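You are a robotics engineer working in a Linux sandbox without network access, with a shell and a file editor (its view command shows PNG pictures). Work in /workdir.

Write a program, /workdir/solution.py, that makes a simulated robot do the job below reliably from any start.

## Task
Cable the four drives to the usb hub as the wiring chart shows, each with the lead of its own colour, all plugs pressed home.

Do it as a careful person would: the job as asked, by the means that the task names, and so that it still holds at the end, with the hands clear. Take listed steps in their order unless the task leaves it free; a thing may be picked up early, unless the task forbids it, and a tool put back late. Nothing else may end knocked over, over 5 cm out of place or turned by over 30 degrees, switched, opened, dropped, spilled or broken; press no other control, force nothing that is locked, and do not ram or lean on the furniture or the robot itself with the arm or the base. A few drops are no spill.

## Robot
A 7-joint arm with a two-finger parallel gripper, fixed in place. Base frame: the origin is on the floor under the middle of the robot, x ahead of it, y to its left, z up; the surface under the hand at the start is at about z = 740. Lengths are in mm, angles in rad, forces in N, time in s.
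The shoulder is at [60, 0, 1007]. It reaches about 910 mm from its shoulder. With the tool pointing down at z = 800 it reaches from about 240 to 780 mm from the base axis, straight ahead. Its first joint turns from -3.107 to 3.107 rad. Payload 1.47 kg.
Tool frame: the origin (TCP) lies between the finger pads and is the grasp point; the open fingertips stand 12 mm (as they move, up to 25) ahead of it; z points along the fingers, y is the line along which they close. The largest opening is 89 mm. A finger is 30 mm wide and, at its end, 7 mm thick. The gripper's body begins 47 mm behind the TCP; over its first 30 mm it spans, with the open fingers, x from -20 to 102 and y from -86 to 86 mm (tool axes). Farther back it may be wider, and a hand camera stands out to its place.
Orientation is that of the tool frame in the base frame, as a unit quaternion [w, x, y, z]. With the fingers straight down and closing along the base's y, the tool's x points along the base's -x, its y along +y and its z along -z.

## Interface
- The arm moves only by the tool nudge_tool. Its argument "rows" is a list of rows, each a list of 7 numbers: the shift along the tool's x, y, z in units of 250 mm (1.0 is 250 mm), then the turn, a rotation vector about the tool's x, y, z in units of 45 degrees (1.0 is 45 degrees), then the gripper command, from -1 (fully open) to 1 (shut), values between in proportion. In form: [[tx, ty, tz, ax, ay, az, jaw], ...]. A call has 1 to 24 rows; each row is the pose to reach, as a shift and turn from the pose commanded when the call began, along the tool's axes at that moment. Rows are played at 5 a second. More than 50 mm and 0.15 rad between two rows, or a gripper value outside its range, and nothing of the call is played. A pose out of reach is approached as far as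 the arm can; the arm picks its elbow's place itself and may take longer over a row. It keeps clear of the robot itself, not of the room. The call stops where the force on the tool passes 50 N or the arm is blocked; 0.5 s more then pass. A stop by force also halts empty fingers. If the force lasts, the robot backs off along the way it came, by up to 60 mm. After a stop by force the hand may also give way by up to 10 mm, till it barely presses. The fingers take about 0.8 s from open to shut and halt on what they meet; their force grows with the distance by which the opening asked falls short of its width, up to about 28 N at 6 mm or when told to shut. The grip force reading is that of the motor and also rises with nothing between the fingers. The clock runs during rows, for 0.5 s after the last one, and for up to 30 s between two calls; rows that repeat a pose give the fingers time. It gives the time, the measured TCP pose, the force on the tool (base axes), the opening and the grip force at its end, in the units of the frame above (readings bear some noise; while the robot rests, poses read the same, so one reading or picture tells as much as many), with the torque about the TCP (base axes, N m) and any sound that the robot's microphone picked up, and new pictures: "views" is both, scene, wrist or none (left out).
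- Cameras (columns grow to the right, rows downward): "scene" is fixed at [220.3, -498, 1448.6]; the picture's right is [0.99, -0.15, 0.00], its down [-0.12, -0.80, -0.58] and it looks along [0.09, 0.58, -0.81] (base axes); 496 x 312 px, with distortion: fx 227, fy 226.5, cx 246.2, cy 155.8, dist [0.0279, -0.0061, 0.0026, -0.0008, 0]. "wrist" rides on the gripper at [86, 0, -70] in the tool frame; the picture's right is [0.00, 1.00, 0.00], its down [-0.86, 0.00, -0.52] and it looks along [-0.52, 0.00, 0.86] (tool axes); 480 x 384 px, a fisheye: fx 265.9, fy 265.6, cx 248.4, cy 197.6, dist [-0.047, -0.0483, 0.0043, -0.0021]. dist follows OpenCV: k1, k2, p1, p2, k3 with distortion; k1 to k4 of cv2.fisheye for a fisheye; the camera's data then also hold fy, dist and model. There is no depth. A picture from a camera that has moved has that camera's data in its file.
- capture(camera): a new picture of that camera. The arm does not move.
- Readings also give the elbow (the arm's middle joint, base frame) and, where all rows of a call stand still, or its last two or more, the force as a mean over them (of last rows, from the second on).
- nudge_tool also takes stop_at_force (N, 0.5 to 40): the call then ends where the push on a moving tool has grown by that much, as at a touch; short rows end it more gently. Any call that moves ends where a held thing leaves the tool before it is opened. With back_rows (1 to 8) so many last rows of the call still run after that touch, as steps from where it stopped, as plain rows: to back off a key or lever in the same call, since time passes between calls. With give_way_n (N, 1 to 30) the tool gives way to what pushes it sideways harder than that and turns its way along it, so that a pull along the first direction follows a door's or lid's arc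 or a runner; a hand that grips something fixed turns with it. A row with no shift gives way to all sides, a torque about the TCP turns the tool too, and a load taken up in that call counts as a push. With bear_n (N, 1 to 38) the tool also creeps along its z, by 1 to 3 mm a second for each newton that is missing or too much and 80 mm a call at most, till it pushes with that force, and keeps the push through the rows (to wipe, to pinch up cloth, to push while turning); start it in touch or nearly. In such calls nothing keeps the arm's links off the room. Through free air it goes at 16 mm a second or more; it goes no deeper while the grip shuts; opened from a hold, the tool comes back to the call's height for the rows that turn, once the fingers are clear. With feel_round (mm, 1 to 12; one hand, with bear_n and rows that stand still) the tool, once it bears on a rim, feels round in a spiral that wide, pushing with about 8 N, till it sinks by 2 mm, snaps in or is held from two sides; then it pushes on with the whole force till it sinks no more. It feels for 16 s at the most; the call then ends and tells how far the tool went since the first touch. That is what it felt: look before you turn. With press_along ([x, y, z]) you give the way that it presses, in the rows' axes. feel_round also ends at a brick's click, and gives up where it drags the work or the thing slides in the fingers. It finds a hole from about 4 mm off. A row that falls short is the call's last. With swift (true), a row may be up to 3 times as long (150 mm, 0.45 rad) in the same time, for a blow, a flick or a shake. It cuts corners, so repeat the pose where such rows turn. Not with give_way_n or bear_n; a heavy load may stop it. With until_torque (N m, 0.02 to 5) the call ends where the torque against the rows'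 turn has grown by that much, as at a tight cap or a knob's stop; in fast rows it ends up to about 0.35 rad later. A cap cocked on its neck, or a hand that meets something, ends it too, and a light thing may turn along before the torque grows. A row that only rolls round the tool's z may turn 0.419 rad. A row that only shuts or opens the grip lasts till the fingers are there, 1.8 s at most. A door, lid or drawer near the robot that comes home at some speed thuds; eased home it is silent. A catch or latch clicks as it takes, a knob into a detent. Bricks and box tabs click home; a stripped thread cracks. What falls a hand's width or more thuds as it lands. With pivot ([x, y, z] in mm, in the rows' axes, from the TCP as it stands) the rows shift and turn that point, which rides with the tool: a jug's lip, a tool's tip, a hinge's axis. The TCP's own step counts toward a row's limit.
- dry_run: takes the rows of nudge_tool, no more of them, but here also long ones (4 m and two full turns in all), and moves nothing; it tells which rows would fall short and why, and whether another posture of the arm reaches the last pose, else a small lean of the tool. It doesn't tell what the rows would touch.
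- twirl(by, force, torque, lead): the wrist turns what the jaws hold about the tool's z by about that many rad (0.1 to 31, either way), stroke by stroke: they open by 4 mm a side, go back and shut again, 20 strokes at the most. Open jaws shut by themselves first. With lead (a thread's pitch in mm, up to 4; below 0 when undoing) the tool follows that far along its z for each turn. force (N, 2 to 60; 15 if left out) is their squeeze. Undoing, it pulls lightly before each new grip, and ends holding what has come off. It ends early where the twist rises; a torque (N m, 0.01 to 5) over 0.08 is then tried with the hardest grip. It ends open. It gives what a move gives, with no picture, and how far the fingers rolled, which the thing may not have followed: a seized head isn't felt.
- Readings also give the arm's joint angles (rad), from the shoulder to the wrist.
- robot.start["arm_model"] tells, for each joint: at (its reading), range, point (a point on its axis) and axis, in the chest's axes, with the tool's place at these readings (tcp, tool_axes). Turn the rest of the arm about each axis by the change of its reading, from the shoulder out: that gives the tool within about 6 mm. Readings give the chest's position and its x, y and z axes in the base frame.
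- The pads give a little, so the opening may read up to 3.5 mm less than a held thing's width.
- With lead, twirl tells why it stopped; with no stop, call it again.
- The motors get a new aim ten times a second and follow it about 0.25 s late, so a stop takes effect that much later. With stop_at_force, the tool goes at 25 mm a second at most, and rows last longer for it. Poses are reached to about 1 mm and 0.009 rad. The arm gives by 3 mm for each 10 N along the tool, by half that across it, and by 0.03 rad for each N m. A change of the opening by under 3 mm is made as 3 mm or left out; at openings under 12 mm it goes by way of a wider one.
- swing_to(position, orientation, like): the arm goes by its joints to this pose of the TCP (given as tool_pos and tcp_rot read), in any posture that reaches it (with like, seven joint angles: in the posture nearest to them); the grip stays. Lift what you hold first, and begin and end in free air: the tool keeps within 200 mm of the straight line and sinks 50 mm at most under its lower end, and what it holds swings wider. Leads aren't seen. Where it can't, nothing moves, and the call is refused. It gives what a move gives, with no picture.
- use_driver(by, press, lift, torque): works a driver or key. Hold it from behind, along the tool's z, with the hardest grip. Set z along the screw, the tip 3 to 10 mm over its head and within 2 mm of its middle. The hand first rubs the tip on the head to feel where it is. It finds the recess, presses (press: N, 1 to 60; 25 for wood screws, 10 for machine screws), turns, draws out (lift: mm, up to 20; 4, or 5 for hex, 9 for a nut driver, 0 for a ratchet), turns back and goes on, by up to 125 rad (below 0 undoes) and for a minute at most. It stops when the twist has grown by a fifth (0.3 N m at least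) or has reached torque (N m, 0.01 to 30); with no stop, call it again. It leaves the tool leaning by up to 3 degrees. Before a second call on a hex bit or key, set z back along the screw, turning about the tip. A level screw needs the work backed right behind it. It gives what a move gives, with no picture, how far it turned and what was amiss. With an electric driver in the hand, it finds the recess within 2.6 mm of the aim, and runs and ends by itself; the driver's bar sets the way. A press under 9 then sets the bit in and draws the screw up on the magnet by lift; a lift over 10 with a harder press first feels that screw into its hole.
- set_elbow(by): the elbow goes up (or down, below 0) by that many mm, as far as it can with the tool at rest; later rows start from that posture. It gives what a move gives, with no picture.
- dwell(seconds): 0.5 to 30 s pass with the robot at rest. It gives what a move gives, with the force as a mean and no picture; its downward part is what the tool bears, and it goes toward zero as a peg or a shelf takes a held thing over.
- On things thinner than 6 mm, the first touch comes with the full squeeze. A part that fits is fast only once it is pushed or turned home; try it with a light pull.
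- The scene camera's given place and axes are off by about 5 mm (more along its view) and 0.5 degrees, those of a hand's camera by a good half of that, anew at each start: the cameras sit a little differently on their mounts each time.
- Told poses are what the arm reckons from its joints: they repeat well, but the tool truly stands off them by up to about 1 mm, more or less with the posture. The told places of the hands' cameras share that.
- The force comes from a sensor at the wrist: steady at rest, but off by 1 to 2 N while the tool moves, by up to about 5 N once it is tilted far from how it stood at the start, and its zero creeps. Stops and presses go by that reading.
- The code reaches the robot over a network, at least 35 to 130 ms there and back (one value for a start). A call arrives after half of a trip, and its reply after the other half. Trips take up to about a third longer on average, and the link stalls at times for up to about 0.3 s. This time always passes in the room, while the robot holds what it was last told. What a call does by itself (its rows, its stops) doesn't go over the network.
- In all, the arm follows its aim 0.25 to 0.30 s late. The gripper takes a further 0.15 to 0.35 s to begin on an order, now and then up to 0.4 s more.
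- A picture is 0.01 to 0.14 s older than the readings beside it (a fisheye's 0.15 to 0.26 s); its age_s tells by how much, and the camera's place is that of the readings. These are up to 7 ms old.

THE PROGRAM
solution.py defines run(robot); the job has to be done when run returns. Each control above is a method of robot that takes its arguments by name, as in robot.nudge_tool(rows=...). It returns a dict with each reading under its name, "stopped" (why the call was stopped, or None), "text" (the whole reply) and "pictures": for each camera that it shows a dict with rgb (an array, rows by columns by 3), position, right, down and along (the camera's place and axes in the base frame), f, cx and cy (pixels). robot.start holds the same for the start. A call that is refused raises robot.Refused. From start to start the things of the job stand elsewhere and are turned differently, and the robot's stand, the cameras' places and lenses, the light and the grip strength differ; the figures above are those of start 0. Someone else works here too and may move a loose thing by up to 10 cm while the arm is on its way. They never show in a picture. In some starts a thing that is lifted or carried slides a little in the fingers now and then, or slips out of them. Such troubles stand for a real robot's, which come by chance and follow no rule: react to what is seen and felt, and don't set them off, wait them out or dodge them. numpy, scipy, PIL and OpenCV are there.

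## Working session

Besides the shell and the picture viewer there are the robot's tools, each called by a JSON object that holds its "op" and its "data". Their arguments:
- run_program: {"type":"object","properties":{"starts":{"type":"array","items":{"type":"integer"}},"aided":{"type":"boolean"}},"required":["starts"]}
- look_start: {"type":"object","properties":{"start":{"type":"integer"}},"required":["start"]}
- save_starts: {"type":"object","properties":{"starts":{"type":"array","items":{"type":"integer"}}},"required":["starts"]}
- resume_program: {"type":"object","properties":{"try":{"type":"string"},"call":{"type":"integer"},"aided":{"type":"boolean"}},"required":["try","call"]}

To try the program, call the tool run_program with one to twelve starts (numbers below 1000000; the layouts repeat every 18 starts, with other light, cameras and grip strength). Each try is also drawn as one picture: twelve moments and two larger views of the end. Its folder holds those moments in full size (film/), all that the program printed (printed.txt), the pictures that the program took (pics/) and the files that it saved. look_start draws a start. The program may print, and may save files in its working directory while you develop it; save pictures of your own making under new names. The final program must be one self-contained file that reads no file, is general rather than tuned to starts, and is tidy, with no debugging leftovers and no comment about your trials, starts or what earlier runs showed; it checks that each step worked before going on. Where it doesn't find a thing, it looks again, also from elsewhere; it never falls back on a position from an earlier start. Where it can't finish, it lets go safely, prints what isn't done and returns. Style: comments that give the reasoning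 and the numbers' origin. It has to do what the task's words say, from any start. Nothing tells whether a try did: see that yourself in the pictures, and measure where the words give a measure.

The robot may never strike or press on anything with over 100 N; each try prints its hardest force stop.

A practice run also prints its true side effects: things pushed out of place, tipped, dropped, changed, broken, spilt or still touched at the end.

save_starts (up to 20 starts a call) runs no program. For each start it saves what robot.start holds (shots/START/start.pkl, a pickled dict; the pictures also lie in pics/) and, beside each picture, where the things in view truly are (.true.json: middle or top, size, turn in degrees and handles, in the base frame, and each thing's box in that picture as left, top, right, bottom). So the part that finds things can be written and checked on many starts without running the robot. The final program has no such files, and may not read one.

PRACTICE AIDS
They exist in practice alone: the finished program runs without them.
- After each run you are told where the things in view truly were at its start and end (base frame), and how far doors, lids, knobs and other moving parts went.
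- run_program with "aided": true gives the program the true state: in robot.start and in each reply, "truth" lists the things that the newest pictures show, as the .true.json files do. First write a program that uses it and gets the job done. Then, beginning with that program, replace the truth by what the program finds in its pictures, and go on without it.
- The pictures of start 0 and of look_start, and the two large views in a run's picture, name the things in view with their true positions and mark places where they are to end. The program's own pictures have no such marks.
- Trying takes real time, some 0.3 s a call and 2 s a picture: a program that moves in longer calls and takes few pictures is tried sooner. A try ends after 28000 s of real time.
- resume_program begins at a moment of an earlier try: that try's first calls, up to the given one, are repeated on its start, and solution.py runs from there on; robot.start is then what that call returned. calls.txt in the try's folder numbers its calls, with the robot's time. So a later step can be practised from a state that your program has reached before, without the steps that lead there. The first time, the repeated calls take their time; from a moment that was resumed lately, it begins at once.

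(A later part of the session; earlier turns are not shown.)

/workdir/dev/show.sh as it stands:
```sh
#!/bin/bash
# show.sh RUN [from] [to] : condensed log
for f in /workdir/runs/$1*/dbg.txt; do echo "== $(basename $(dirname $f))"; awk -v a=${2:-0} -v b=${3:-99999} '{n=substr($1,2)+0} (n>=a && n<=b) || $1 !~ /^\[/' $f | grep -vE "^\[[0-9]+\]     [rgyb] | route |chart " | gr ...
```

{"op": "run_program", "data": {"starts": [40,23,24,29,34,18,30,32,19,26,33,43]}}

```text
start 40: the program ran to its end; ended at 1506 s after 876 calls; force stops 0; side effects: none; picture: runs/031_start40/film.png
truly, at the start (base frame, mm): red usb lead middle [438.0, -68.0, 743.0]; red usb plug middle [284.0, -46.0, 744.0], turned -94.0 degrees; red usb plug middle [594.0, -66.0, 744.0], turned -94.0 degrees; yellow usb lead middle [452.0, 276.0, 743.0]; yellow usb plug middle [302.0, 235.0, 744.0], turned -79.0 degrees; yellow usb plug middle [607.0, 292.0, 744.0], turned -79.0 degrees; green usb lead middle [430.0, 204.0, 743.0]; green usb plug middle [275.0, 198.0, 744.0], turned -92.0 degrees; green usb plug middle [585.0, 185.0, 744.0], turned -92.0 degrees; blue usb lead middle [510.0, -156.0, 743.0]; blue usb plug middle [357.0, -129.0, 744.0], turned -95.0 degrees; blue usb plug middle [665.0, -157.0, 744.0], turned -95.0 degrees; door lever middle [89.0, 572.0, 1021.0], turned to -0.0 degrees (shut 0.0, open 40.0); usb hub middle [375.0, 60.0, 764.0], turned -94.0 degrees; drive bank middle [510.0, 65.0, 785.0], turned -88.0 degrees
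truly, at the end (base frame, mm): red usb lead middle [420.0, 69.0, 881.0]; red usb plug middle [476.0, 127.0, 843.0], turned -177.0 degrees; red usb plug middle [370.0, 39.0, 801.0], turned -2.0 degrees; yellow usb lead middle [452.0, 144.0, 859.0]; yellow usb plug middle [376.0, 123.0, 801.0], turned 178.0 degrees; yellow usb plug middle [477.0, 86.0, 843.0], turned -178.0 degrees; green usb lead middle [423.0, 12.0, 857.0]; green usb plug middle [368.0, -3.0, 801.0], turned -2.0 degrees; green usb plug middle [479.0, 43.0, 844.0], turned -176.0 degrees; blue usb lead middle [443.0, 35.0, 853.0]; blue usb plug middle [481.0, 2.0, 843.0], turned 3.0 degrees; blue usb plug middle [372.0, 81.0, 801.0], turned -5.0 degrees; drive bank middle [510.0, 65.0, 785.0], turned -88.0 degrees; usb hub middle [375.0, 60.0, 764.0], turned -94.0 degrees; wiring chart middle [757.0, 97.0, 873.0], turned -89.0 degrees; power pack middle [520.0, -250.0, 753.0], turned 4.0 degrees
truly, parts that move: door lever turns from 0 (shut) to 40 (open) degrees: -0 at the start, -0 to -0 on the way, -0 at the end; brown card box left front ear turns from 90 (shut) to 0 (open) degrees: -0 at the start, -0 to -0 on the way, -0 at the end; brown card box left back ear turns from 90 (shut) to 0 (open) degrees: 0 at the start, 0 to 0 on the way, 0 at the end; brown card box left side turns from 90 (shut) to 0 (open) degrees: 0 at the start, 0 to 0 on the way, 0 at the end; brown card box left lid wing turns from 90 (shut) to 0 (open) degrees: 0 at the start, 0 to 0 on the way, 0 at the end; brown card box wall top turns from 90 (shut) to 0 (open) degrees: -0 at the start, -0 to -0 on the way, -0 at the end; brown card box inner wall turns from 90 (shut) to 0 (open) degrees: 0 at the start, 0 to 0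 on the way, 0 at the end; brown card box front wall turns from 90 (shut) to 0 (open) degrees: -0 at the start, -0 to -0 on the way, -0 at the end
Trying again: the green lead was not lifted (stopped in row 8: the held thing left the tool; the commanded pose is now the measured one).
All eight plugs are home.
real 2044 cpu 105

start 23: the program ran to its end; ended at 1373 s after 813 calls; force stops 1, the hardest at 50 N; side effects: none; picture: runs/031_start23/film.png
truly, at the start (base frame, mm): red usb lead middle [400.0, 281.0, 743.0]; red usb plug middle [279.0, 182.0, 744.0], turned -46.0 degrees; red usb plug middle [503.0, 397.0, 744.0], turned -46.0 degrees; yellow usb lead middle [158.0, 519.0, 743.0]; yellow usb plug middle [61.0, 397.0, 744.0], turned -43.0 degrees; yellow usb plug middle [272.0, 624.0, 744.0], turned -43.0 degrees; green usb lead middle [217.0, 469.0, 743.0]; green usb plug middle [123.0, 345.0, 744.0], turned -42.0 degrees; green usb plug middle [329.0, 577.0, 744.0], turned -42.0 degrees; blue usb lead middle [491.0, 257.0, 743.0]; blue usb plug middle [352.0, 186.0, 744.0], turned -58.0 degrees; blue usb plug middle [616.0, 349.0, 744.0], turned -58.0 degrees; usb hub middle [265.0, 341.0, 764.0], turned -49.0 degrees; drive bank middle [369.0, 439.0, 785.0], turned -44.0 degrees
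truly, at the end (base frame, mm): red usb lead middle [301.0, 367.0, 878.0]; red usb plug middle [276.0, 323.0, 801.0], turned -138.0 degrees; red usb plug middle [301.0, 459.0, 843.0], turned -132.0 degrees; yellow usb lead middle [279.0, 447.0, 869.0]; yellow usb plug middle [221.0, 387.0, 801.0], turned -138.0 degrees; yellow usb plug middle [332.0, 432.0, 844.0], turned -135.0 degrees; green usb lead middle [328.0, 342.0, 858.0]; green usb plug middle [303.0, 291.0, 801.0], turned 42.0 degrees; green usb plug middle [361.0, 402.0, 843.0], turned -134.0 degrees; blue usb lead middle [324.0, 388.0, 826.0]; blue usb plug middle [393.0, 373.0, 843.0], turned 46.0 degrees; blue usb plug middle [248.0, 354.0, 801.0], turned 40.0 degrees; drive bank middle [369.0, 439.0, 785.0], turned -44.0 degrees; usb hub middle [265.0, 341.0, 764.0], turned -49.0 degrees; wiring chart middle [572.0, 599.0, 873.0], turned -45.0 degrees; power pack middle [580.0, 226.0, 753.0], turned 49.0 degrees
truly, parts that move: brown card box left front ear turns from 90 (shut) to 0 (open) degrees: -0 at the start, -0 to -0 on the way, -0 at the end; brown card box left back ear turns from 90 (shut) to 0 (open) degrees: 0 at the start, 0 to 0 on the way, 0 at the end; brown card box left side turns from 90 (shut) to 0 (open) degrees: 0 at the start, 0 to 0 on the way, 0 at the end; brown card box left lid wing turns from 90 (shut) to 0 (open) degrees: 0 at the start, 0 to 0 on the way, 0 at the end; brown card box wall top turns from 90 (shut) to 0 (open) degrees: -0 at the start, -0 to -0 on the way, -0 at the end; brown card box inner wall turns from 90 (shut) to 0 (open) degrees: 0 at the start, 0 to 0 on the way, 0 at the end; brown card box front wall turns from 90 (shut) to 0 (open) degrees: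 -0 at the start, -0 to -0 on the way, -0 at the end
All eight plugs are home.
real 1883 cpu 90

start 24: the program ran to its end; ended at 1697 s after 1015 calls; force stops 1, the hardest at 51 N; side effects: none; picture: runs/031_start24/film.png
truly, at the start (base frame, mm): red usb lead middle [393.0, 371.0, 743.0]; red usb plug middle [266.0, 281.0, 744.0], turned -50.0 degrees; red usb plug middle [504.0, 480.0, 744.0], turned -50.0 degrees; yellow usb lead middle [167.0, 633.0, 743.0]; yellow usb plug middle [55.0, 525.0, 744.0], turned -51.0 degrees; yellow usb plug middle [294.0, 722.0, 744.0], turned -50.0 degrees; green usb lead middle [222.0, 533.0, 743.0]; green usb plug middle [137.0, 403.0, 744.0], turned -38.0 degrees; green usb plug middle [326.0, 648.0, 744.0], turned -38.0 degrees; blue usb lead middle [499.0, 338.0, 743.0]; blue usb plug middle [404.0, 216.0, 744.0], turned -33.0 degrees; blue usb plug middle [574.0, 475.0, 744.0], turned -33.0 degrees; usb hub middle [270.0, 411.0, 764.0], turned -45.0 degrees; drive bank middle [366.0, 505.0, 785.0], turned -43.0 degrees; door lever middle [-307.0, 573.0, 1021.0], turned to -0.0 degrees (shut 0.0, open 40.0)
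truly, at the end (base frame, mm): red usb lead middle [328.0, 440.0, 869.0]; red usb plug middle [287.0, 392.0, 801.0], turned -132.0 degrees; red usb plug middle [299.0, 525.0, 843.0], turned 45.0 degrees; yellow usb lead middle [270.0, 511.0, 863.0]; yellow usb plug middle [226.0, 450.0, 801.0], turned -132.0 degrees; yellow usb plug middle [329.0, 497.0, 843.0], turned -135.0 degrees; green usb lead middle [319.0, 423.0, 852.0]; green usb plug middle [317.0, 363.0, 802.0], turned 46.0 degrees; green usb plug middle [360.0, 467.0, 843.0], turned -134.0 degrees; blue usb lead middle [339.0, 439.0, 853.0]; blue usb plug middle [390.0, 438.0, 843.0], turned 46.0 degrees; blue usb plug middle [255.0, 421.0, 801.0], turned 48.0 degrees; brown card box left front ear middle [514.0, 122.0, 741.0], turned to -0.0 degrees (shut 90.0, open 0.0); power pack middle [580.0, 297.0, 753.0], turned 49.0 degrees; brown card box left side middle [583.0, 191.0, 741.0], turned to 0.0 degrees (shut 90.0, open 0.0); usb hub middle [274.0, 409.0, 764.0], turned -44.0 degrees
truly, parts that move: door lever turns from 0 (shut) to 40 (open) degrees: -0 at the start, -0 to -0 on the way, -0 at the end; brown card box left front ear turns from 90 (shut) to 0 (open) degrees: -0 at the start, -0 to -0 on the way, -0 at the end; brown card box left side turns from 90 (shut) to 0 (open) degrees: 0 at the start, 0 to 0 on the way, 0 at the end; brown card box left back ear turns from 90 (shut) to 0 (open) degrees: 0 at the start, 0 to 0 on the way, 0 at the end; brown card box left lid wing turns from 90 (shut) to 0 (open) degrees: 0 at the start, 0 to 0 on the way, 0 at the end; brown card box inner wall turns from 90 (shut) to 0 (open) degrees: 0 at the start, 0 to 0 on the way, 0 at the end;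 brown card box wall top turns from 90 (shut) to 0 (open) degrees: -0 at the start, -0 to -0 on the way, -0 at the end; brown card box front wall turns from 90 (shut) to 0 (open) degrees: -0 at the start, -0 to -0 on the way, -0 at the end
Trying again: the blue lead was not lifted (stopped in row 8: the held thing left the tool; the commanded pose is now the measured one).
Trying again: the green plug slipped: the fingers are 4 mm apart.
Trying again: the green plug did not go home.
All eight plugs are home.
real 2581 cpu 108

start 29: the program ran to its end; ended at 1373 s after 804 calls; force stops 0; side effects: none; picture: runs/031_start29/film.png
truly, at the start (base frame, mm): red usb lead middle [497.0, 42.0, 743.0]; red usb plug middle [341.0, 25.0, 744.0], turned -78.0 degrees; red usb plug middle [644.0, 89.0, 744.0], turned -78.0 degrees; yellow usb lead middle [484.0, 290.0, 744.0]; yellow usb plug middle [339.0, 348.0, 744.0], turned -115.0 degrees; yellow usb plug middle [619.0, 215.0, 744.0], turned -110.0 degrees; green usb lead middle [480.0, 302.0, 743.0]; green usb plug middle [327.0, 286.0, 744.0], turned -97.0 degrees; green usb plug middle [634.0, 294.0, 744.0], turned -91.0 degrees; blue usb lead middle [483.0, -44.0, 743.0]; blue usb plug middle [330.0, -22.0, 744.0], turned -93.0 degrees; blue usb plug middle [639.0, -40.0, 744.0], turned -93.0 degrees; drive bank middle [502.0, 141.0, 785.0], turned -89.0 degrees; usb hub middle [372.0, 159.0, 764.0], turned -92.0 degrees; power pack middle [520.0, -150.0, 753.0], turned 4.0 degrees; wiring chart middle [793.0, 196.0, 873.0], turned -89.0 degrees
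truly, at the end (base frame, mm): red usb lead middle [390.0, 189.0, 882.0]; red usb plug middle [470.0, 204.0, 844.0], turned -178.0 degrees; red usb plug middle [368.0, 138.0, 801.0], turned 179.0 degrees; yellow usb lead middle [398.0, 182.0, 895.0]; yellow usb plug middle [470.0, 162.0, 843.0], turned 3.0 degrees; yellow usb plug middle [370.0, 222.0, 801.0], turned 176.0 degrees; green usb lead middle [413.0, 72.0, 890.0]; green usb plug middle [471.0, 120.0, 843.0], turned -179.0 degrees; green usb plug middle [367.0, 96.0, 801.0], turned 0.0 degrees; blue usb lead middle [451.0, 148.0, 878.0]; blue usb plug middle [472.0, 78.0, 844.0], turned 2.0 degrees; blue usb plug middle [370.0, 180.0, 801.0], turned 0.0 degrees; usb hub middle [372.0, 159.0, 764.0], turned -92.0 degrees; drive bank middle [502.0, 141.0, 785.0], turned -89.0 degrees
truly, parts that move: brown card box left side turns from 90 (shut) to 0 (open) degrees: 0 at the start, 0 to 0 on the way, 0 at the end; brown card box left front ear turns from 90 (shut) to 0 (open) degrees: -0 at the start, -0 to -0 on the way, -0 at the end; brown card box left back ear turns from 90 (shut) to 0 (open) degrees: 0 at the start, 0 to 0 on the way, 0 at the end; brown card box left lid wing turns from 90 (shut) to 0 (open) degrees: 0 at the start, 0 to 0 on the way, 0 at the end; brown card box wall top turns from 90 (shut) to 0 (open) degrees: -0 at the start, -0 to -0 on the way, -0 at the end; brown card box front wall turns from 90 (shut) to 0 (open) degrees: -0 at the start, -0 to -0 on the way, -0 at the end; brown card box inner wall turns from 90 (shut) to 0 (open) degrees: 0 at the start, 0 to 0 on the way, 0 at the end
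Trying again: a move ended early (stopped in row 3: the held thing left the tool; the commanded pose is now the measured one).
All eight plugs are home.
real 1887 cpu 123

start 34: the program ran to its end; ended at 1345 s after 804 calls; force stops 0; side effects: none; picture: runs/031_start34/film.png
truly, at the start (base frame, mm): red usb lead middle [470.0, 30.0, 743.0]; red usb plug middle [315.0, 21.0, 744.0], turned -82.0 degrees; red usb plug middle [622.0, 65.0, 744.0], turned -82.0 degrees; yellow usb lead middle [453.0, 349.0, 743.0]; yellow usb plug middle [299.0, 327.0, 744.0], turned -89.0 degrees; yellow usb plug middle [607.0, 340.0, 744.0], turned -94.0 degrees; green usb lead middle [441.0, 350.0, 744.0]; green usb plug middle [289.0, 370.0, 744.0], turned -98.0 degrees; green usb plug middle [585.0, 296.0, 744.0], turned -104.0 degrees; blue usb lead middle [444.0, -56.0, 743.0]; blue usb plug middle [289.0, -44.0, 744.0], turned -90.0 degrees; blue usb plug middle [599.0, -42.0, 744.0], turned -90.0 degrees; drive bank middle [509.0, 152.0, 785.0], turned -97.0 degrees; usb hub middle [374.0, 157.0, 764.0], turned -92.0 degrees; power pack middle [520.0, -150.0, 753.0], turned 4.0 degrees; brown card box left side middle [447.0, -227.0, 741.0], turned to 0.0 degrees (shut 90.0, open 0.0)
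truly, at the end (base frame, mm): red usb lead middle [404.0, 202.0, 871.0]; red usb plug middle [485.0, 219.0, 843.0], turned 173.0 degrees; red usb plug middle [370.0, 136.0, 801.0], turned 179.0 degrees; yellow usb lead middle [443.0, 239.0, 859.0]; yellow usb plug middle [372.0, 220.0, 801.0], turned -180.0 degrees; yellow usb plug middle [480.0, 177.0, 843.0], turned 174.0 degrees; green usb lead middle [418.0, 73.0, 880.0]; green usb plug middle [475.0, 135.0, 843.0], turned 175.0 degrees; green usb plug middle [368.0, 94.0, 801.0], turned 0.0 degrees; blue usb lead middle [459.0, 157.0, 870.0]; blue usb plug middle [471.0, 93.0, 843.0], turned -7.0 degrees; blue usb plug middle [372.0, 178.0, 802.0], turned -2.0 degrees; usb hub middle [374.0, 157.0, 764.0], turned -92.0 degrees; drive bank middle [509.0, 152.0, 785.0], turned -97.0 degrees
truly, parts that move: brown card box left side turns from 90 (shut) to 0 (open) degrees: 0 at the start, 0 to 0 on the way, 0 at the end; brown card box left front ear turns from 90 (shut) to 0 (open) degrees: -0 at the start, -0 to -0 on the way, -0 at the end; brown card box left back ear turns from 90 (shut) to 0 (open) degrees: 0 at the start, 0 to 0 on the way, 0 at the end; brown card box left lid wing turns from 90 (shut) to 0 (open) degrees: 0 at the start, 0 to 0 on the way, 0 at the end; brown card box front wall turns from 90 (shut) to 0 (open) degrees: -0 at the start, -0 to -0 on the way, -0 at the end; brown card box inner wall turns from 90 (shut) to 0 (open) degrees: 0 at the start, 0 to 0 on the way, 0 at the end; brown card box wall top turns from 90 (shut) to 0 (open) degrees: -0 at the start, -0 to -0 on the way, -0 at the end
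A view was left out: a pose is out of reach.
All eight plugs are home.
real 2021 cpu 103

start 18: the program ran to its end; ended at 1417 s after 862 calls; force stops 0; side effects: none; picture: runs/031_start18/film.png
truly, at the start (base frame, mm): red usb lead middle [381.0, -289.0, 743.0]; red usb plug middle [270.0, -180.0, 744.0], turned -130.0 degrees; red usb plug middle [509.0, -378.0, 744.0], turned -130.0 degrees; yellow usb lead middle [614.0, -19.0, 743.0]; yellow usb plug middle [524.0, 108.0, 744.0], turned -149.0 degrees; yellow usb plug middle [682.0, -159.0, 744.0], turned -149.0 degrees; green usb lead middle [555.0, -93.0, 743.0]; green usb plug middle [447.0, 18.0, 744.0], turned -141.0 degrees; green usb plug middle [644.0, -221.0, 744.0], turned -141.0 degrees; blue usb lead middle [322.0, -333.0, 743.0]; blue usb plug middle [206.0, -229.0, 744.0], turned -127.0 degrees; blue usb plug middle [453.0, -416.0, 744.0], turned -127.0 degrees; usb hub middle [405.0, -122.0, 764.0], turned -135.0 degrees; drive bank middle [480.0, -233.0, 785.0], turned -139.0 degrees; door lever middle [573.0, 448.0, 1021.0], turned to -0.0 degrees (shut 0.0, open 40.0)
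truly, at the end (base frame, mm): red usb lead middle [435.0, -176.0, 862.0]; red usb plug middle [506.0, -167.0, 843.0], turned 133.0 degrees; red usb plug middle [387.0, -134.0, 801.0], turned -44.0 degrees; yellow usb lead middle [505.0, -130.0, 871.0]; yellow usb plug middle [447.0, -75.0, 801.0], turned 137.0 degrees; yellow usb plug middle [475.0, -195.0, 843.0], turned 132.0 degrees; green usb lead middle [416.0, -166.0, 879.0]; green usb plug middle [443.0, -223.0, 843.0], turned -47.0 degrees; green usb plug middle [357.0, -164.0, 801.0], turned 135.0 degrees; blue usb lead middle [435.0, -169.0, 868.0]; blue usb plug middle [410.0, -251.0, 844.0], turned -49.0 degrees; blue usb plug middle [417.0, -104.0, 802.0], turned -44.0 degrees; drive bank middle [480.0, -233.0, 785.0], turned -139.0 degrees; usb hub middle [405.0, -122.0, 764.0], turned -135.0 degrees; wiring chart middle [688.0, -421.0, 873.0], turned -130.0 degrees; power pack middle [297.0, -438.0, 753.0], turned -41.0 degrees
truly, parts that move: door lever turns from 0 (shut) to 40 (open) degrees: -0 at the start, -0 to -0 on the way, -0 at the end; brown card box left side turns from 90 (shut) to 0 (open) degrees: 0 at the start, 0 to 0 on the way, 0 at the end; brown card box left front ear turns from 90 (shut) to 0 (open) degrees: -0 at the start, -0 to -0 on the way, -0 at the end; brown card box left back ear turns from 90 (shut) to 0 (open) degrees: 0 at the start, 0 to 0 on the way, 0 at the end; brown card box left lid wing turns from 90 (shut) to 0 (open) degrees: 0 at the start, 0 to 0 on the way, 0 at the end; brown card box front wall turns from 90 (shut) to 0 (open) degrees: -0 at the start, -0 to -0 on the way, -0 at the end; brown card box inner wall turns from 90 (shut) to 0 (open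) degrees: 0 at the start, 0 to 0 on the way, 0 at the end; brown card box wall top turns from 90 (shut) to 0 (open) degrees: -0 at the start, -0 to -0 on the way, -0 at the end
Trying again: the red lead was not lifted (stopped in row 8: the held thing left the tool; the commanded pose is now the measured one).
Trying again: a move ended early (stopped in row 7: the held thing left the tool; the commanded pose is now the measured one).
All eight plugs are home.
real 2012 cpu 116

start 30: the program ran to its end; ended at 1825 s after 1069 calls; force stops 0; side effects: none; picture: runs/031_start30/film.png
truly, at the start (base frame, mm): red usb lead middle [451.0, 347.0, 743.0]; red usb plug middle [335.0, 244.0, 744.0], turned -44.0 degrees; red usb plug middle [549.0, 468.0, 744.0], turned -44.0 degrees; yellow usb lead middle [228.0, 570.0, 743.0]; yellow usb plug middle [133.0, 447.0, 744.0], turned -42.0 degrees; yellow usb plug middle [341.0, 676.0, 744.0], turned -42.0 degrees; green usb lead middle [255.0, 535.0, 743.0]; green usb plug middle [157.0, 414.0, 744.0], turned -44.0 degrees; green usb plug middle [371.0, 638.0, 744.0], turned -44.0 degrees; blue usb lead middle [520.0, 322.0, 743.0]; blue usb plug middle [417.0, 207.0, 744.0], turned -37.0 degrees; blue usb plug middle [604.0, 454.0, 744.0], turned -37.0 degrees; usb hub middle [291.0, 365.0, 764.0], turned -43.0 degrees; drive bank middle [392.0, 467.0, 785.0], turned -45.0 degrees
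truly, at the end (base frame, mm): red usb lead middle [352.0, 403.0, 854.0]; red usb plug middle [325.0, 488.0, 843.0], turned -133.0 degrees; red usb plug middle [342.0, 340.0, 801.0], turned 55.0 degrees; yellow usb lead middle [302.0, 471.0, 868.0]; yellow usb plug middle [275.0, 392.0, 802.0], turned -125.0 degrees; yellow usb plug middle [354.0, 459.0, 843.0], turned -135.0 degrees; green usb lead middle [370.0, 348.0, 892.0]; green usb plug middle [385.0, 430.0, 843.0], turned 44.0 degrees; green usb plug middle [375.0, 315.0, 802.0], turned 54.0 degrees; blue usb lead middle [366.0, 421.0, 878.0]; blue usb plug middle [414.0, 399.0, 843.0], turned 45.0 degrees; blue usb plug middle [309.0, 367.0, 802.0], turned 53.0 degrees; drive bank middle [392.0, 467.0, 785.0], turned -45.0 degrees; usb hub middle [327.0, 356.0, 764.0], turned -37.0 degrees; wiring chart middle [603.0, 664.0, 873.0], turned -44.0 degrees
truly, parts that move: brown card box left side turns from 90 (shut) to 0 (open) degrees: 0 at the start, 0 to 0 on the way, 0 at the end; brown card box left front ear turns from 90 (shut) to 0 (open) degrees: -0 at the start, -0 to -0 on the way, -0 at the end; brown card box left back ear turns from 90 (shut) to 0 (open) degrees: 0 at the start, 0 to 0 on the way, 0 at the end; brown card box left lid wing turns from 90 (shut) to 0 (open) degrees: 0 at the start, 0 to 0 on the way, 0 at the end; brown card box inner wall turns from 90 (shut) to 0 (open) degrees: 0 at the start, 0 to 0 on the way, 0 at the end; brown card box wall top turns from 90 (shut) to 0 (open) degrees: -0 at the start, -0 to -0 on the way, -0 at the end; brown card box front wall turns from 90 (shut) to 0 (open) degrees: -0 at the start, -0 to -0 on the way, -0 at the end
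Trying again: the fingers are 4 mm apart, not 6 mm as on a plug.
Trying again: a move ended early (stopped in row 5: the force on the tool changed by as much as was asked; the commanded pose now lies on the row's line, as far along as the tool got).
Trying again: the fingers are 3 mm apart, not 16 mm as on a plug.
Trying again: the green cable was missed.
All eight plugs are home.
real 2514 cpu 130

start 32: the program ran to its end; ended at 1366 s after 752 calls; force stops 0; side effects: none; picture: runs/031_start32/film.png
truly, at the start (base frame, mm): red usb lead middle [481.0, -131.0, 743.0]; red usb plug middle [326.0, -119.0, 744.0], turned -90.0 degrees; red usb plug middle [636.0, -118.0, 744.0], turned -90.0 degrees; yellow usb lead middle [489.0, 184.0, 743.0]; yellow usb plug middle [334.0, 178.0, 744.0], turned -92.0 degrees; yellow usb plug middle [643.0, 165.0, 744.0], turned -92.0 degrees; green usb lead middle [467.0, 121.0, 743.0]; green usb plug middle [311.0, 113.0, 744.0], turned -92.0 degrees; green usb plug middle [621.0, 103.0, 744.0], turned -92.0 degrees; blue usb lead middle [458.0, -213.0, 743.0]; blue usb plug middle [303.0, -226.0, 744.0], turned -81.0 degrees; blue usb plug middle [609.0, -176.0, 744.0], turned -81.0 degrees; drive bank middle [505.0, -1.0, 785.0], turned -85.0 degrees; usb hub middle [358.0, -5.0, 764.0], turned -91.0 degrees; power pack middle [520.0, -300.0, 753.0], turned 4.0 degrees; brown card box left side middle [447.0, -377.0, 741.0], turned to 0.0 degrees (shut 90.0, open 0.0)
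truly, at the end (base frame, mm): red usb lead middle [415.0, -8.0, 864.0]; red usb plug middle [468.0, 59.0, 843.0], turned -174.0 degrees; red usb plug middle [354.0, -26.0, 801.0], turned 0.0 degrees; yellow usb lead middle [435.0, 76.0, 866.0]; yellow usb plug middle [355.0, 58.0, 801.0], turned -179.0 degrees; yellow usb plug middle [471.0, 17.0, 843.0], turned -175.0 degrees; green usb lead middle [412.0, -75.0, 884.0]; green usb plug middle [475.0, -25.0, 843.0], turned 5.0 degrees; green usb plug middle [353.0, -67.0, 801.0], turned 0.0 degrees; blue usb lead middle [419.0, 5.0, 842.0]; blue usb plug middle [478.0, -68.0, 844.0], turned 5.0 degrees; blue usb plug middle [354.0, 17.0, 801.0], turned -1.0 degrees; drive bank middle [505.0, -1.0, 785.0], turned -85.0 degrees; usb hub middle [358.0, -5.0, 764.0], turned -91.0 degrees; wiring chart middle [795.0, 58.0, 873.0], turned -85.0 degrees; power pack middle [520.0, -300.0, 753.0], turned 4.0 degrees
truly, parts that move: brown card box left side turns from 90 (shut) to 0 (open) degrees: 0 at the start, 0 to 0 on the way, 0 at the end; brown card box left back ear turns from 90 (shut) to 0 (open) degrees: 0 at the start, 0 to 0 on the way, 0 at the end; brown card box left front ear turns from 90 (shut) to 0 (open) degrees: -0 at the start, -0 to -0 on the way, -0 at the end; brown card box wall top turns from 90 (shut) to 0 (open) degrees: -0 at the start, -0 to -0 on the way, -0 at the end; door lever turns from 0 (shut) to 40 (open) degrees: -0 at the start, -0 to -0 on the way, -0 at the end; brown card box left lid wing turns from 90 (shut) to 0 (open) degrees: 0 at the start, 0 to 0 on the way, 0 at the end; brown card box front wall turns from 90 (shut) to 0 (open) degrees: -0 at the start, -0 to -0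 on the way, -0 at the end; brown card box inner wall turns from 90 (shut) to 0 (open) degrees: 0 at the start, 0 to 0 on the way, 0 at the end
All eight plugs are home.
real 1833 cpu 90

start 19: the program ran to its end; ended at 1808 s after 1092 calls; force stops 1, the hardest at 50 N; side effects: none; picture: runs/031_start19/film.png
truly, at the start (base frame, mm): red usb lead middle [414.0, 427.0, 743.0]; red usb plug middle [297.0, 325.0, 744.0], turned -44.0 degrees; red usb plug middle [513.0, 546.0, 744.0], turned -44.0 degrees; yellow usb lead middle [169.0, 659.0, 743.0]; yellow usb plug middle [62.0, 546.0, 744.0], turned -48.0 degrees; yellow usb plug middle [293.0, 752.0, 744.0], turned -48.0 degrees; green usb lead middle [234.0, 591.0, 743.0]; green usb plug middle [162.0, 458.0, 744.0], turned -33.0 degrees; green usb plug middle [331.0, 717.0, 744.0], turned -33.0 degrees; blue usb lead middle [487.0, 380.0, 743.0]; blue usb plug middle [362.0, 288.0, 744.0], turned -49.0 degrees; blue usb plug middle [596.0, 491.0, 744.0], turned -49.0 degrees; brown card box left front ear middle [514.0, 193.0, 741.0], turned to -0.0 degrees (shut 90.0, open 0.0); brown card box left side middle [583.0, 262.0, 741.0], turned to 0.0 degrees (shut 90.0, open 0.0); power pack middle [580.0, 368.0, 753.0], turned 49.0 degrees; brown card box wall top middle [581.0, 93.0, 741.0], turned to -0.0 degrees (shut 90.0, open 0.0)
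truly, at the end (base frame, mm): red usb lead middle [306.0, 510.0, 869.0]; red usb plug middle [279.0, 466.0, 801.0], turned -135.0 degrees; red usb plug middle [303.0, 597.0, 843.0], turned -133.0 degrees; yellow usb lead middle [276.0, 588.0, 837.0]; yellow usb plug middle [222.0, 528.0, 801.0], turned -135.0 degrees; yellow usb plug middle [333.0, 567.0, 843.0], turned -137.0 degrees; green usb lead middle [332.0, 495.0, 862.0]; green usb plug middle [308.0, 436.0, 801.0], turned 43.0 degrees; green usb plug middle [363.0, 538.0, 843.0], turned -134.0 degrees; blue usb lead middle [321.0, 531.0, 864.0]; blue usb plug middle [392.0, 508.0, 843.0], turned 45.0 degrees; blue usb plug middle [249.0, 497.0, 801.0], turned 43.0 degrees; brown card box left front ear middle [514.0, 193.0, 741.0], turned to -0.0 degrees (shut 90.0, open 0.0); power pack middle [580.0, 368.0, 753.0], turned 49.0 degrees; usb hub middle [268.0, 485.0, 764.0], turned -47.0 degrees; brown card box left side middle [583.0, 262.0, 741.0], turned to 0.0 degrees (shut 90.0, open 0.0)
truly, parts that move: brown card box left front ear turns from 90 (shut) to 0 (open) degrees: -0 at the start, -0 to -0 on the way, -0 at the end; brown card box left side turns from 90 (shut) to 0 (open) degrees: 0 at the start, 0 to 0 on the way, 0 at the end; brown card box wall top turns from 90 (shut) to 0 (open) degrees: -0 at the start, -0 to -0 on the way, -0 at the end; brown card box left back ear turns from 90 (shut) to 0 (open) degrees: 0 at the start, 0 to 0 on the way, 0 at the end; brown card box left lid wing turns from 90 (shut) to 0 (open) degrees: 0 at the start, 0 to 0 on the way, 0 at the end; brown card box inner wall turns from 90 (shut) to 0 (open) degrees: 0 at the start, 0 to 0 on the way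, 0 at the end
Trying again: the fingers are 0 mm apart, not 6 mm as on a plug.
Trying again: the yellow lead was not lifted (stopped in row 7: the held thing left the tool; the commanded pose is now the measured one).
A view was left out: a pose is out of reach.
Trying again: the green plug slipped: the fingers are 4 mm apart.
Trying again: the fingers are 0 mm apart, not 6 mm as on a plug.
All eight plugs are home.
real 2658 cpu 127

start 26: the program ran to its end; ended at 1520 s after 922 calls; force stops 0; side effects: none; picture: runs/031_start26/film.png
truly, at the start (base frame, mm): red usb lead middle [444.0, 393.0, 743.0]; red usb plug middle [320.0, 299.0, 744.0], turned -48.0 degrees; red usb plug middle [551.0, 506.0, 744.0], turned -48.0 degrees; yellow usb lead middle [191.0, 653.0, 743.0]; yellow usb plug middle [68.0, 557.0, 744.0], turned -57.0 degrees; yellow usb plug middle [327.0, 728.0, 744.0], turned -57.0 degrees; green usb lead middle [252.0, 609.0, 743.0]; green usb plug middle [152.0, 489.0, 744.0], turned -45.0 degrees; green usb plug middle [369.0, 710.0, 744.0], turned -45.0 degrees; blue usb lead middle [511.0, 331.0, 743.0]; blue usb plug middle [374.0, 257.0, 744.0], turned -57.0 degrees; blue usb plug middle [634.0, 426.0, 744.0], turned -57.0 degrees; usb hub middle [299.0, 441.0, 764.0], turned -45.0 degrees; drive bank middle [404.0, 544.0, 785.0], turned -45.0 degrees
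truly, at the end (base frame, mm): red usb lead middle [342.0, 477.0, 882.0]; red usb plug middle [337.0, 566.0, 843.0], turned -134.0 degrees; red usb plug middle [310.0, 422.0, 802.0], turned 45.0 degrees; yellow usb lead middle [305.0, 555.0, 869.0]; yellow usb plug middle [253.0, 484.0, 802.0], turned -135.0 degrees; yellow usb plug middle [366.0, 537.0, 843.0], turned -135.0 degrees; green usb lead middle [390.0, 424.0, 890.0]; green usb plug middle [397.0, 506.0, 843.0], turned -133.0 degrees; green usb plug middle [341.0, 394.0, 801.0], turned 47.0 degrees; blue usb lead middle [359.0, 503.0, 855.0]; blue usb plug middle [427.0, 478.0, 843.0], turned 45.0 degrees; blue usb plug middle [281.0, 453.0, 801.0], turned 45.0 degrees; usb hub middle [299.0, 441.0, 764.0], turned -45.0 degrees; drive bank middle [404.0, 544.0, 785.0], turned -45.0 degrees
truly, parts that move: brown card box left front ear turns from 90 (shut) to 0 (open) degrees: -0 at the start, -0 to -0 on the way, -0 at the end; brown card box left back ear turns from 90 (shut) to 0 (open) degrees: 0 at the start, 0 to 0 on the way, 0 at the end; brown card box left side turns from 90 (shut) to 0 (open) degrees: 0 at the start, 0 to 0 on the way, 0 at the end; brown card box left lid wing turns from 90 (shut) to 0 (open) degrees: 0 at the start, 0 to 0 on the way, 0 at the end; brown card box inner wall turns from 90 (shut) to 0 (open) degrees: 0 at the start, 0 to 0 on the way, 0 at the end; brown card box wall top turns from 90 (shut) to 0 (open) degrees: -0 at the start, -0 to -0 on the way, -0 at the end; brown card box front wall turns from 90 (shut) to 0 (open) degrees: -0 at the start, -0 to -0 on the way, -0 at the end
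Trying again: the fingers are 3 mm apart, not 6 mm as on a plug.
Trying again: the yellow lead was not lifted (stopped in row 6: the held thing left the tool; the commanded pose is now the measured one).
Trying again: the green lead was not lifted (stopped in row 8: the held thing left the tool; the commanded pose is now the measured one).
All eight plugs are home.
real 2273 cpu 113

start 33: the program ran to its end; ended at 1290 s after 739 calls; force stops 0; side effects: none; picture: runs/031_start33/film.png
truly, at the start (base frame, mm): red usb lead middle [361.0, 362.0, 743.0]; red usb plug middle [242.0, 262.0, 744.0], turned -45.0 degrees; red usb plug middle [462.0, 480.0, 744.0], turned -45.0 degrees; yellow usb lead middle [97.0, 610.0, 743.0]; yellow usb plug middle [17.0, 476.0, 744.0], turned -35.0 degrees; yellow usb plug middle [196.0, 729.0, 744.0], turned -35.0 degrees; green usb lead middle [152.0, 565.0, 743.0]; green usb plug middle [51.0, 446.0, 744.0], turned -45.0 degrees; green usb plug middle [270.0, 666.0, 744.0], turned -45.0 degrees; blue usb lead middle [386.0, 332.0, 743.0]; blue usb plug middle [270.0, 229.0, 744.0], turned -44.0 degrees; blue usb plug middle [484.0, 453.0, 744.0], turned -44.0 degrees; usb hub middle [197.0, 396.0, 764.0], turned -41.0 degrees; drive bank middle [292.0, 490.0, 785.0], turned -47.0 degrees
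truly, at the end (base frame, mm): red usb lead middle [230.0, 441.0, 857.0]; red usb plug middle [225.0, 515.0, 843.0], turned -136.0 degrees; red usb plug middle [210.0, 379.0, 801.0], turned 49.0 degrees; yellow usb lead middle [198.0, 506.0, 865.0]; yellow usb plug middle [147.0, 435.0, 801.0], turned -130.0 degrees; yellow usb plug middle [254.0, 485.0, 843.0], turned -137.0 degrees; green usb lead middle [291.0, 403.0, 886.0]; green usb plug middle [283.0, 454.0, 844.0], turned -137.0 degrees; green usb plug middle [242.0, 351.0, 801.0], turned -132.0 degrees; blue usb lead middle [256.0, 439.0, 857.0]; blue usb plug middle [312.0, 423.0, 843.0], turned 42.0 degrees; blue usb plug middle [178.0, 407.0, 801.0], turned 49.0 degrees; usb hub middle [197.0, 396.0, 764.0], turned -41.0 degrees; drive bank middle [292.0, 490.0, 785.0], turned -47.0 degrees
truly, parts that move: brown card box left front ear turns from 90 (shut) to 0 (open) degrees: -0 at the start, -0 to -0 on the way, -0 at the end; brown card box left side turns from 90 (shut) to 0 (open) degrees: 0 at the start, 0 to 0 on the way, 0 at the end; brown card box left back ear turns from 90 (shut) to 0 (open) degrees: 0 at the start, 0 to 0 on the way, 0 at the end; brown card box left lid wing turns from 90 (shut) to 0 (open) degrees: 0 at the start, 0 to 0 on the way, 0 at the end; brown card box wall top turns from 90 (shut) to 0 (open) degrees: -0 at the start, -0 to -0 on the way, -0 at the end
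Trying again: the fingers are 3 mm apart, not 6 mm as on a plug.
A view was left out: a pose is out of reach.
All eight plugs are home.
real 1868 cpu 106

start 43: the program ran to its end; ended at 1808 s after 986 calls; force stops 0; side effects: none; picture: runs/031_start43/film.png
truly, at the start (base frame, mm): red usb lead middle [447.0, -150.0, 743.0]; red usb plug middle [311.0, -82.0, 744.0], turned -108.0 degrees; red usb plug middle [596.0, -174.0, 744.0], turned -95.0 degrees; yellow usb lead middle [436.0, 247.0, 743.0]; yellow usb plug middle [280.0, 242.0, 744.0], turned -93.0 degrees; yellow usb plug middle [590.0, 228.0, 744.0], turned -93.0 degrees; green usb lead middle [419.0, 150.0, 744.0]; green usb plug middle [277.0, 108.0, 744.0], turned -69.0 degrees; green usb plug middle [576.0, 153.0, 744.0], turned -83.0 degrees; blue usb lead middle [450.0, -138.0, 744.0]; blue usb plug middle [295.0, -131.0, 744.0], turned -88.0 degrees; blue usb plug middle [605.0, -121.0, 744.0], turned -89.0 degrees; drive bank middle [511.0, 36.0, 785.0], turned -92.0 degrees; usb hub middle [379.0, 47.0, 764.0], turned -93.0 degrees; wiring chart middle [758.0, 84.0, 873.0], turned -92.0 degrees
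truly, at the end (base frame, mm): red usb lead middle [443.0, 56.0, 847.0]; red usb plug middle [372.0, 27.0, 802.0], turned 177.0 degrees; red usb plug middle [482.0, 100.0, 843.0], turned 178.0 degrees; yellow usb lead middle [456.0, 120.0, 867.0]; yellow usb plug middle [378.0, 111.0, 801.0], turned 179.0 degrees; yellow usb plug middle [480.0, 59.0, 843.0], turned 178.0 degrees; green usb lead middle [414.0, -19.0, 898.0]; green usb plug middle [479.0, 16.0, 844.0], turned -2.0 degrees; green usb plug middle [371.0, -15.0, 801.0], turned -3.0 degrees; blue usb lead middle [450.0, 51.0, 870.0]; blue usb plug middle [477.0, -27.0, 844.0], turned -2.0 degrees; blue usb plug middle [376.0, 69.0, 801.0], turned 175.0 degrees; drive bank middle [511.0, 36.0, 785.0], turned -92.0 degrees; usb hub middle [379.0, 47.0, 764.0], turned -93.0 degrees; wiring chart middle [758.0, 84.0, 873.0], turned -92.0 degrees; power pack middle [520.0, -250.0, 753.0], turned 4.0 degrees
truly, parts that move: brown card box left side turns from 90 (shut) to 0 (open) degrees: 0 at the start, 0 to 0 on the way, 0 at the end; brown card box left front ear turns from 90 (shut) to 0 (open) degrees: -0 at the start, -0 to -0 on the way, -0 at the end; brown card box left back ear turns from 90 (shut) to 0 (open) degrees: 0 at the start, 0 to 0 on the way, 0 at the end; brown card box left lid wing turns from 90 (shut) to 0 (open) degrees: 0 at the start, 0 to 0 on the way, 0 at the end; brown card box front wall turns from 90 (shut) to 0 (open) degrees: -0 at the start, -0 to -0 on the way, -0 at the end; brown card box inner wall turns from 90 (shut) to 0 (open) degrees: 0 at the start, 0 to 0 on the way, 0 at the end; brown card box wall top turns from 90 (shut) to 0 (open) degrees: -0 at the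 start, -0 to -0 on the way, -0 at the end
Trying again: the fingers are 3 mm apart, not 6 mm as on a plug.
The lead was not put back: the red plug slipped: the fingers are 2 mm apart.
Trying again: the fingers are 3 mm apart, not 6 mm as on a plug.
All eight plugs are home.
real 2471 cpu 122
```

```bash
cd /workdir && cp -r src src_031 && ls && wc -l src/* && cat dev/build.sh && cat dev/sum.sh && dev/sum.sh 031 | cut -c1-200 | head -150
```

```text
__pycache__
dev
lay.py
pics
runs
shots
solution.py
src
src_030
src_031
src_v1
start0
v
   171 src/a_head.py
   221 src/b_view.py
   433 src/c_bench.py
   194 src/d_arm.py
   435 src/e_plan.py
   512 src/f_job.py
  1966 total
#!/bin/bash
# dev/build.sh [extra.py]: dev build with logging;  dev/build.sh final: clean build
cd /workdir
if [ "$1" = final ]; then cat src/*.py | grep -v 'DBG' > solution.py; else cat src/*.py $1 dev/devtail.py > solution.py; fi
python3 -m py_compile solution.py && wc -l solution.py
#!/bin/bash
# one line per step
G="DO|TROUBLE|Error|searched|REFUSED|SURVEY|withdrawn|peck|FETCH" W=200 /workdir/dev/show.sh "$@" | python3 -c "
import sys,re
n=0;old=set()
for l in sys.stdin:
    l=l.strip()
    if 'peck' in l: n+=1; continue
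    if n: print(f' p{n}',end=''); n=0
    if l.startswith('=='): print('\n'+l,end=''); old=set()
    elif 'SURVEY' in l:
        s=set(re.findall(r\"'(\w\w)'\",l)); print(''.join(' +'+x for x in s-old)+''.join(' LOST-'+x for x in old-s),end=''); old=s
    elif ' DO ' in l: w=l.split(); print('\n'+w[0],w[2][0]+w[3][0],w[4],w[5] if w[5]!='direct' else '',w[-1],end='')
    else: print(' |',re.sub(r'TROUBLE |the | as on a plug|stopped in row.*|where it had been','',l)[:90],end='')
print()"

== 031_start18
[66] yb N58/4a0  1 p1 +yb
[151] yh N30/18a0  -1 p1 +yh
[205] bh N58/4a0  -1 p1 +bh
[304] bb N45/4a0  1 p1 +bb
[379] rS B0/4a0  0
[419] rh N58/4a0  -1 | [440] red lead was not lifted (
[463] rh N52/4a0  -1 p1 +rh
[568] rb N45/4a0  -1 | [590] a move ended early (
[622] rb N15/12a0  -1 p1 +rb
[684] gS B0/4b0  0
[732] gh N45/4a0  1 p1 +gh
[808] gb N30/18a0  1 p1 +gb
== 031_start19
[65] bh N58/4a0  -1 p5 | [225] fingers are 0 mm apart, not 6 mm
[244] yb N52/4a0  1 | [262] yellow lead was not lifted (
[285] yb N58/4a0  1 p1 +yb | [379] inspect a pose is out of reach
[379] yh N58/4a0  -1 p1 +yh
[434] bh N45/21a0  -1 p1 +bh
[514] bb N45/4a0  1 p1 +bb
[588] rS B0/4b0  0
[632] rh N52/4a0  -1 p1 +rh
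[706] rb N58/4a0  1 p1 +rb
[766] gS B-20/4b0  0
[813] gh N45/4a0  1 | [848] green plug slipped: fingers are 4 mm apart
[872] gh N45/21a0  1 | [894] fingers are 0 mm apart, not 6 mm
[917] gh N58/4a0  1 p1 +gh
[1006] gb N58/4a3  -1 p1 +gb
== 031_start23
[65] bh N58/4a0  -1 p1 +bh
[148] bb N45/4a0  1 p2 +bb
[256] yb N45/4a0  1 p1 +yb
[329] yh N68/8a2  1 p1 +yh
[390] rS B15/4b0  0
[435] rh N58/4a0  -1 p1 +rh
[510] rb N58/4a3  1 p1 +rb
[578] gS B0/4a0  0
[621] gh N52/4a0  1 p1 | [694] searched hub [-0.9 0.5 0. ] 9 +gh
[703] gS B0/4b0  0
[754] gb N30/18a0  1 p1 +gb
== 031_start24
[61] bh N58/4a0  -1 p1 +bh
[137] bb N45/4a0  1 | [157] blue lead was not lifted (
[187] bb N22/15a0  1 p1 +bb
[243] yb N52/4a0  1 p1 +yb
[317] yh N30/18a0  -1 p1 +yh
[375] rS B0/4b0  0
[417] rh N58/4a0  -1 p1 +rh
[493] rb N58/4a3  -1 p1 +rb
[581] gS B0/4a0  0
[622] gh N45/4a0  1 | [655] green plug slipped: fingers are 4 mm apart
[680] gh N52/4a0  1 p5 | [837] green plug did not go home
[863] gh N48/8a0  1 p1 +gh
[947] gb N15/12b3  -1 p1 +gb
== 031_start26
[62] bh N58/4a0  -1 p1 +bh
[139] bb N45/4a0  1 p2 | [225] fingers are 3 mm apart, not 6 mm
[256] bb N45/21a0  1 p1 +bb
[318] yb N52/4a0  1 | [339] yellow lead was not lifted (
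[363] gh N45/4a0  -1 p1 +gh
[446] gb N58/8a0  -1 | [464] green lead was not lifted (
[499] gb N58/4a0  -1 p1 | [548] withdrawn: held down [0.1 -0.2 1. ] [-30.8 111.3 211.9] +gb
[569] yb N58/4a0  1 p1 +yb
[644] yh N30/18a0  -1 p1 | [701] searched bank [0.6 -0.5 0. ] 11 +yh
[701] rS B0/4a0  0
[750] rh N58/4a0  -1 p1 +rh
[848] rb N58/4a0  -1 p1 | [897] withdrawn: held down [1. -3.5 -2.2] [-108. 111. 201.5] | [916] searched bank [-0.1 -0.2 0. ] 10 +rb
== 031_start29
[63] bh N58/4a0  -1 p1 +bh
[142] bb N45/4a0  1 p1 +bb
[203] gh N52/4a0  -1 p1 +gh
[300] gb N52/4a0  -1 p1 +gb
[366] yb N58/4a0  1 p1 +yb
[440] yh N15/12a0  -1 p1 | [496] searched hub [-0.5 0.3 0. ] 10 +yh
[496] rS B15/4a0  0 | [543] searched hub [-0.5 -0.1 0. ] 9
[543] rh N58/4a0  1 p1 | [617] searched hub [0.9 -0.3 0. ] 11 +rh
[629] rb N45/4a0  -1 | [650] a move ended early (
[697] rF - fetch 0 | [697] FETCH red 2.0 [-211.7 -47. 25.5] [-194. -0.6 102. ] | [733] searched hub [0. -0.2 0. ] 11
[741] rb N45/21a0  -1 p1 | [801] searched hub [0.1 0.1 0. ] 11 +rb
== 031_start30
[61] bh N58/4a0  -1 p1 +bh
[136] bb N45/4a0  1 p2 | [193] fingers are 4 mm apart, not 6 mm
[225] bb N30/18a0  1 p1 +bb
[293] yb N52/4a0  1 p1 +yb
[388] yh N30/18a0  -1 p1 +yh
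[438] rS B0/4a0  0
[484] rh N58/4a0  -1 p1 +rh
[560] rb N52/4a0  -1 p1 +rb
[625] gS B15/4a0  0
[668] gh N58/4a0  -1 p1 +gh
[753] gS B0/4a0  0 | [782] a move ended early ( | [804] searched hub [-3.7 17.2 0. ] 17
[811] gS B40/7a3  0 | [865] searched hub [36.2 -6.4 0. ] 15
[873] gF - fetch 0 | [873] FETCH green 1.4 [214.4 -5. 63.9] [207. 4.3 102. ]
[913] gS B30/4b0  0 | [932] fingers are 3 mm apart, not 16 mm
[966] gF - fetch 0 | [966] FETCH green 2.3 [185.6 8.8 39.4] [208.4 88.3 102. ] | [973] green cable was missed
[1006] gb N58/4a0  -1 p1 | [1047] withdrawn: held down [1.2 -2.5 -2. ] [-54.9 97.5 208.9] +gb
== 031_start32
[71] yb N45/4a0  1 p1 +yb
[154] yh N30/18a0  -1 p1 +yh
[205] bh N58/4a0  -1 p1 +bh
[289] bb N15/12a0  1 p1 +bb
[350] rS B0/4a0  0
[398] rh N52/4a0  -1 p1 +rh
[479] rb N0/4a0  -1 p1 +rb
[541] gS B0/4a0  0
[588] gh N58/4a0  -1 p1 +gh
[679] gb N45/4a0  1 p1 +gb
== 031_start33
[63] bh N58/4a0  -1 p1 +bh
[135] bb N45/4a0  1 p1 +bb
[198] yb N58/4a0  1 p1 +yb
[275] yh N68/8a2  1 | [296] fingers are 3 mm apart, not 6 mm
[333] yh N30/18a0  -1 p1 +yh
[387] gh N45/4a0  1 p1 +gh
[474] gb N38/20a0  -1 p1 +gb
[556] rS B15/4a0  0
[599] rh N58/4a0  -1 p1 +rh | [678] inspect a pose is out of reach
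[678] rb N52/4a0  -1 p1 +rb
== 031_start34
[66] bh N58/4a0  -1 p1 +bh | [141] inspect a pose is out of reach
[141] bb N45/4a0  1 p1 +bb
[198] gh N58/4a0  -1 p1 +gh
[280] gb N52/4a0  -1 p1 | [321] withdrawn: held down [-2.8 -1.9 -2.9] [-47.6 104.5 205.9] +gb
[341] yb N58/4a0  1 p1 +yb
[425] yF - fetch 0 | [425] FETCH yellow 1.5 [-178.6 122.6 49.2] [-211.7 108.5 144. ]
[463] yh N38/20a3  -1 p4 +yh
[602] rS B0/4a0  0 | [645] searched hub [-0.1 -0.8 0. ] 8 | [645] searched bank [1. -0.1 0. ] 10
[645] rh N58/4a0  1 p1 | [727] searched hub [-0. 1. 0.] 10 +rh
[739] rb B40/4a0  -1 p1 | [801] searched hub [0. -0.7 0. ] 9 | [801] searched bank [-0.1 -0.5 0. ] 9 +rb
== 031_start40
[70] bh N58/4a0  -1 p1 +bh
[151] bb N0/4a0  1 p1 +bb
[209] yb N45/4a0  1 p1 +yb
[288] yh N30/18a0  -1 p1 +yh
[345] rS B0/4a0  0
[395] rh N58/4a0  -1 p1 +rh
[479] rb N0/4a0  -1 p1 +rb
[542] gS B30/4b0  0
[589] gh N45/4a0  1 p2 +gh
[713] gS B-20/4b0  0
[772] gb N22/15a0  1 | [790] green lead was not lifted (
[819] gb N22/15a0  1 p1 +gb
== 031_start43
[72] yb N45/4a0  1 p2 | [139] fingers are 3 mm apart, not 6 mm
[162] yb N45/21a0  1 p1 +yb
[231] yh N30/18a0  -1 p1 +yh
[285] rh N45/4a0  -1 p2 | [339] put back red plug slipped: fingers are 2 mm apart | [339] fingers are 3 mm apart, not 6 mm
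[362] bh N45/4a0  1 p1 +bh
[446] bb N45/4a0  1 p1 +bb
```

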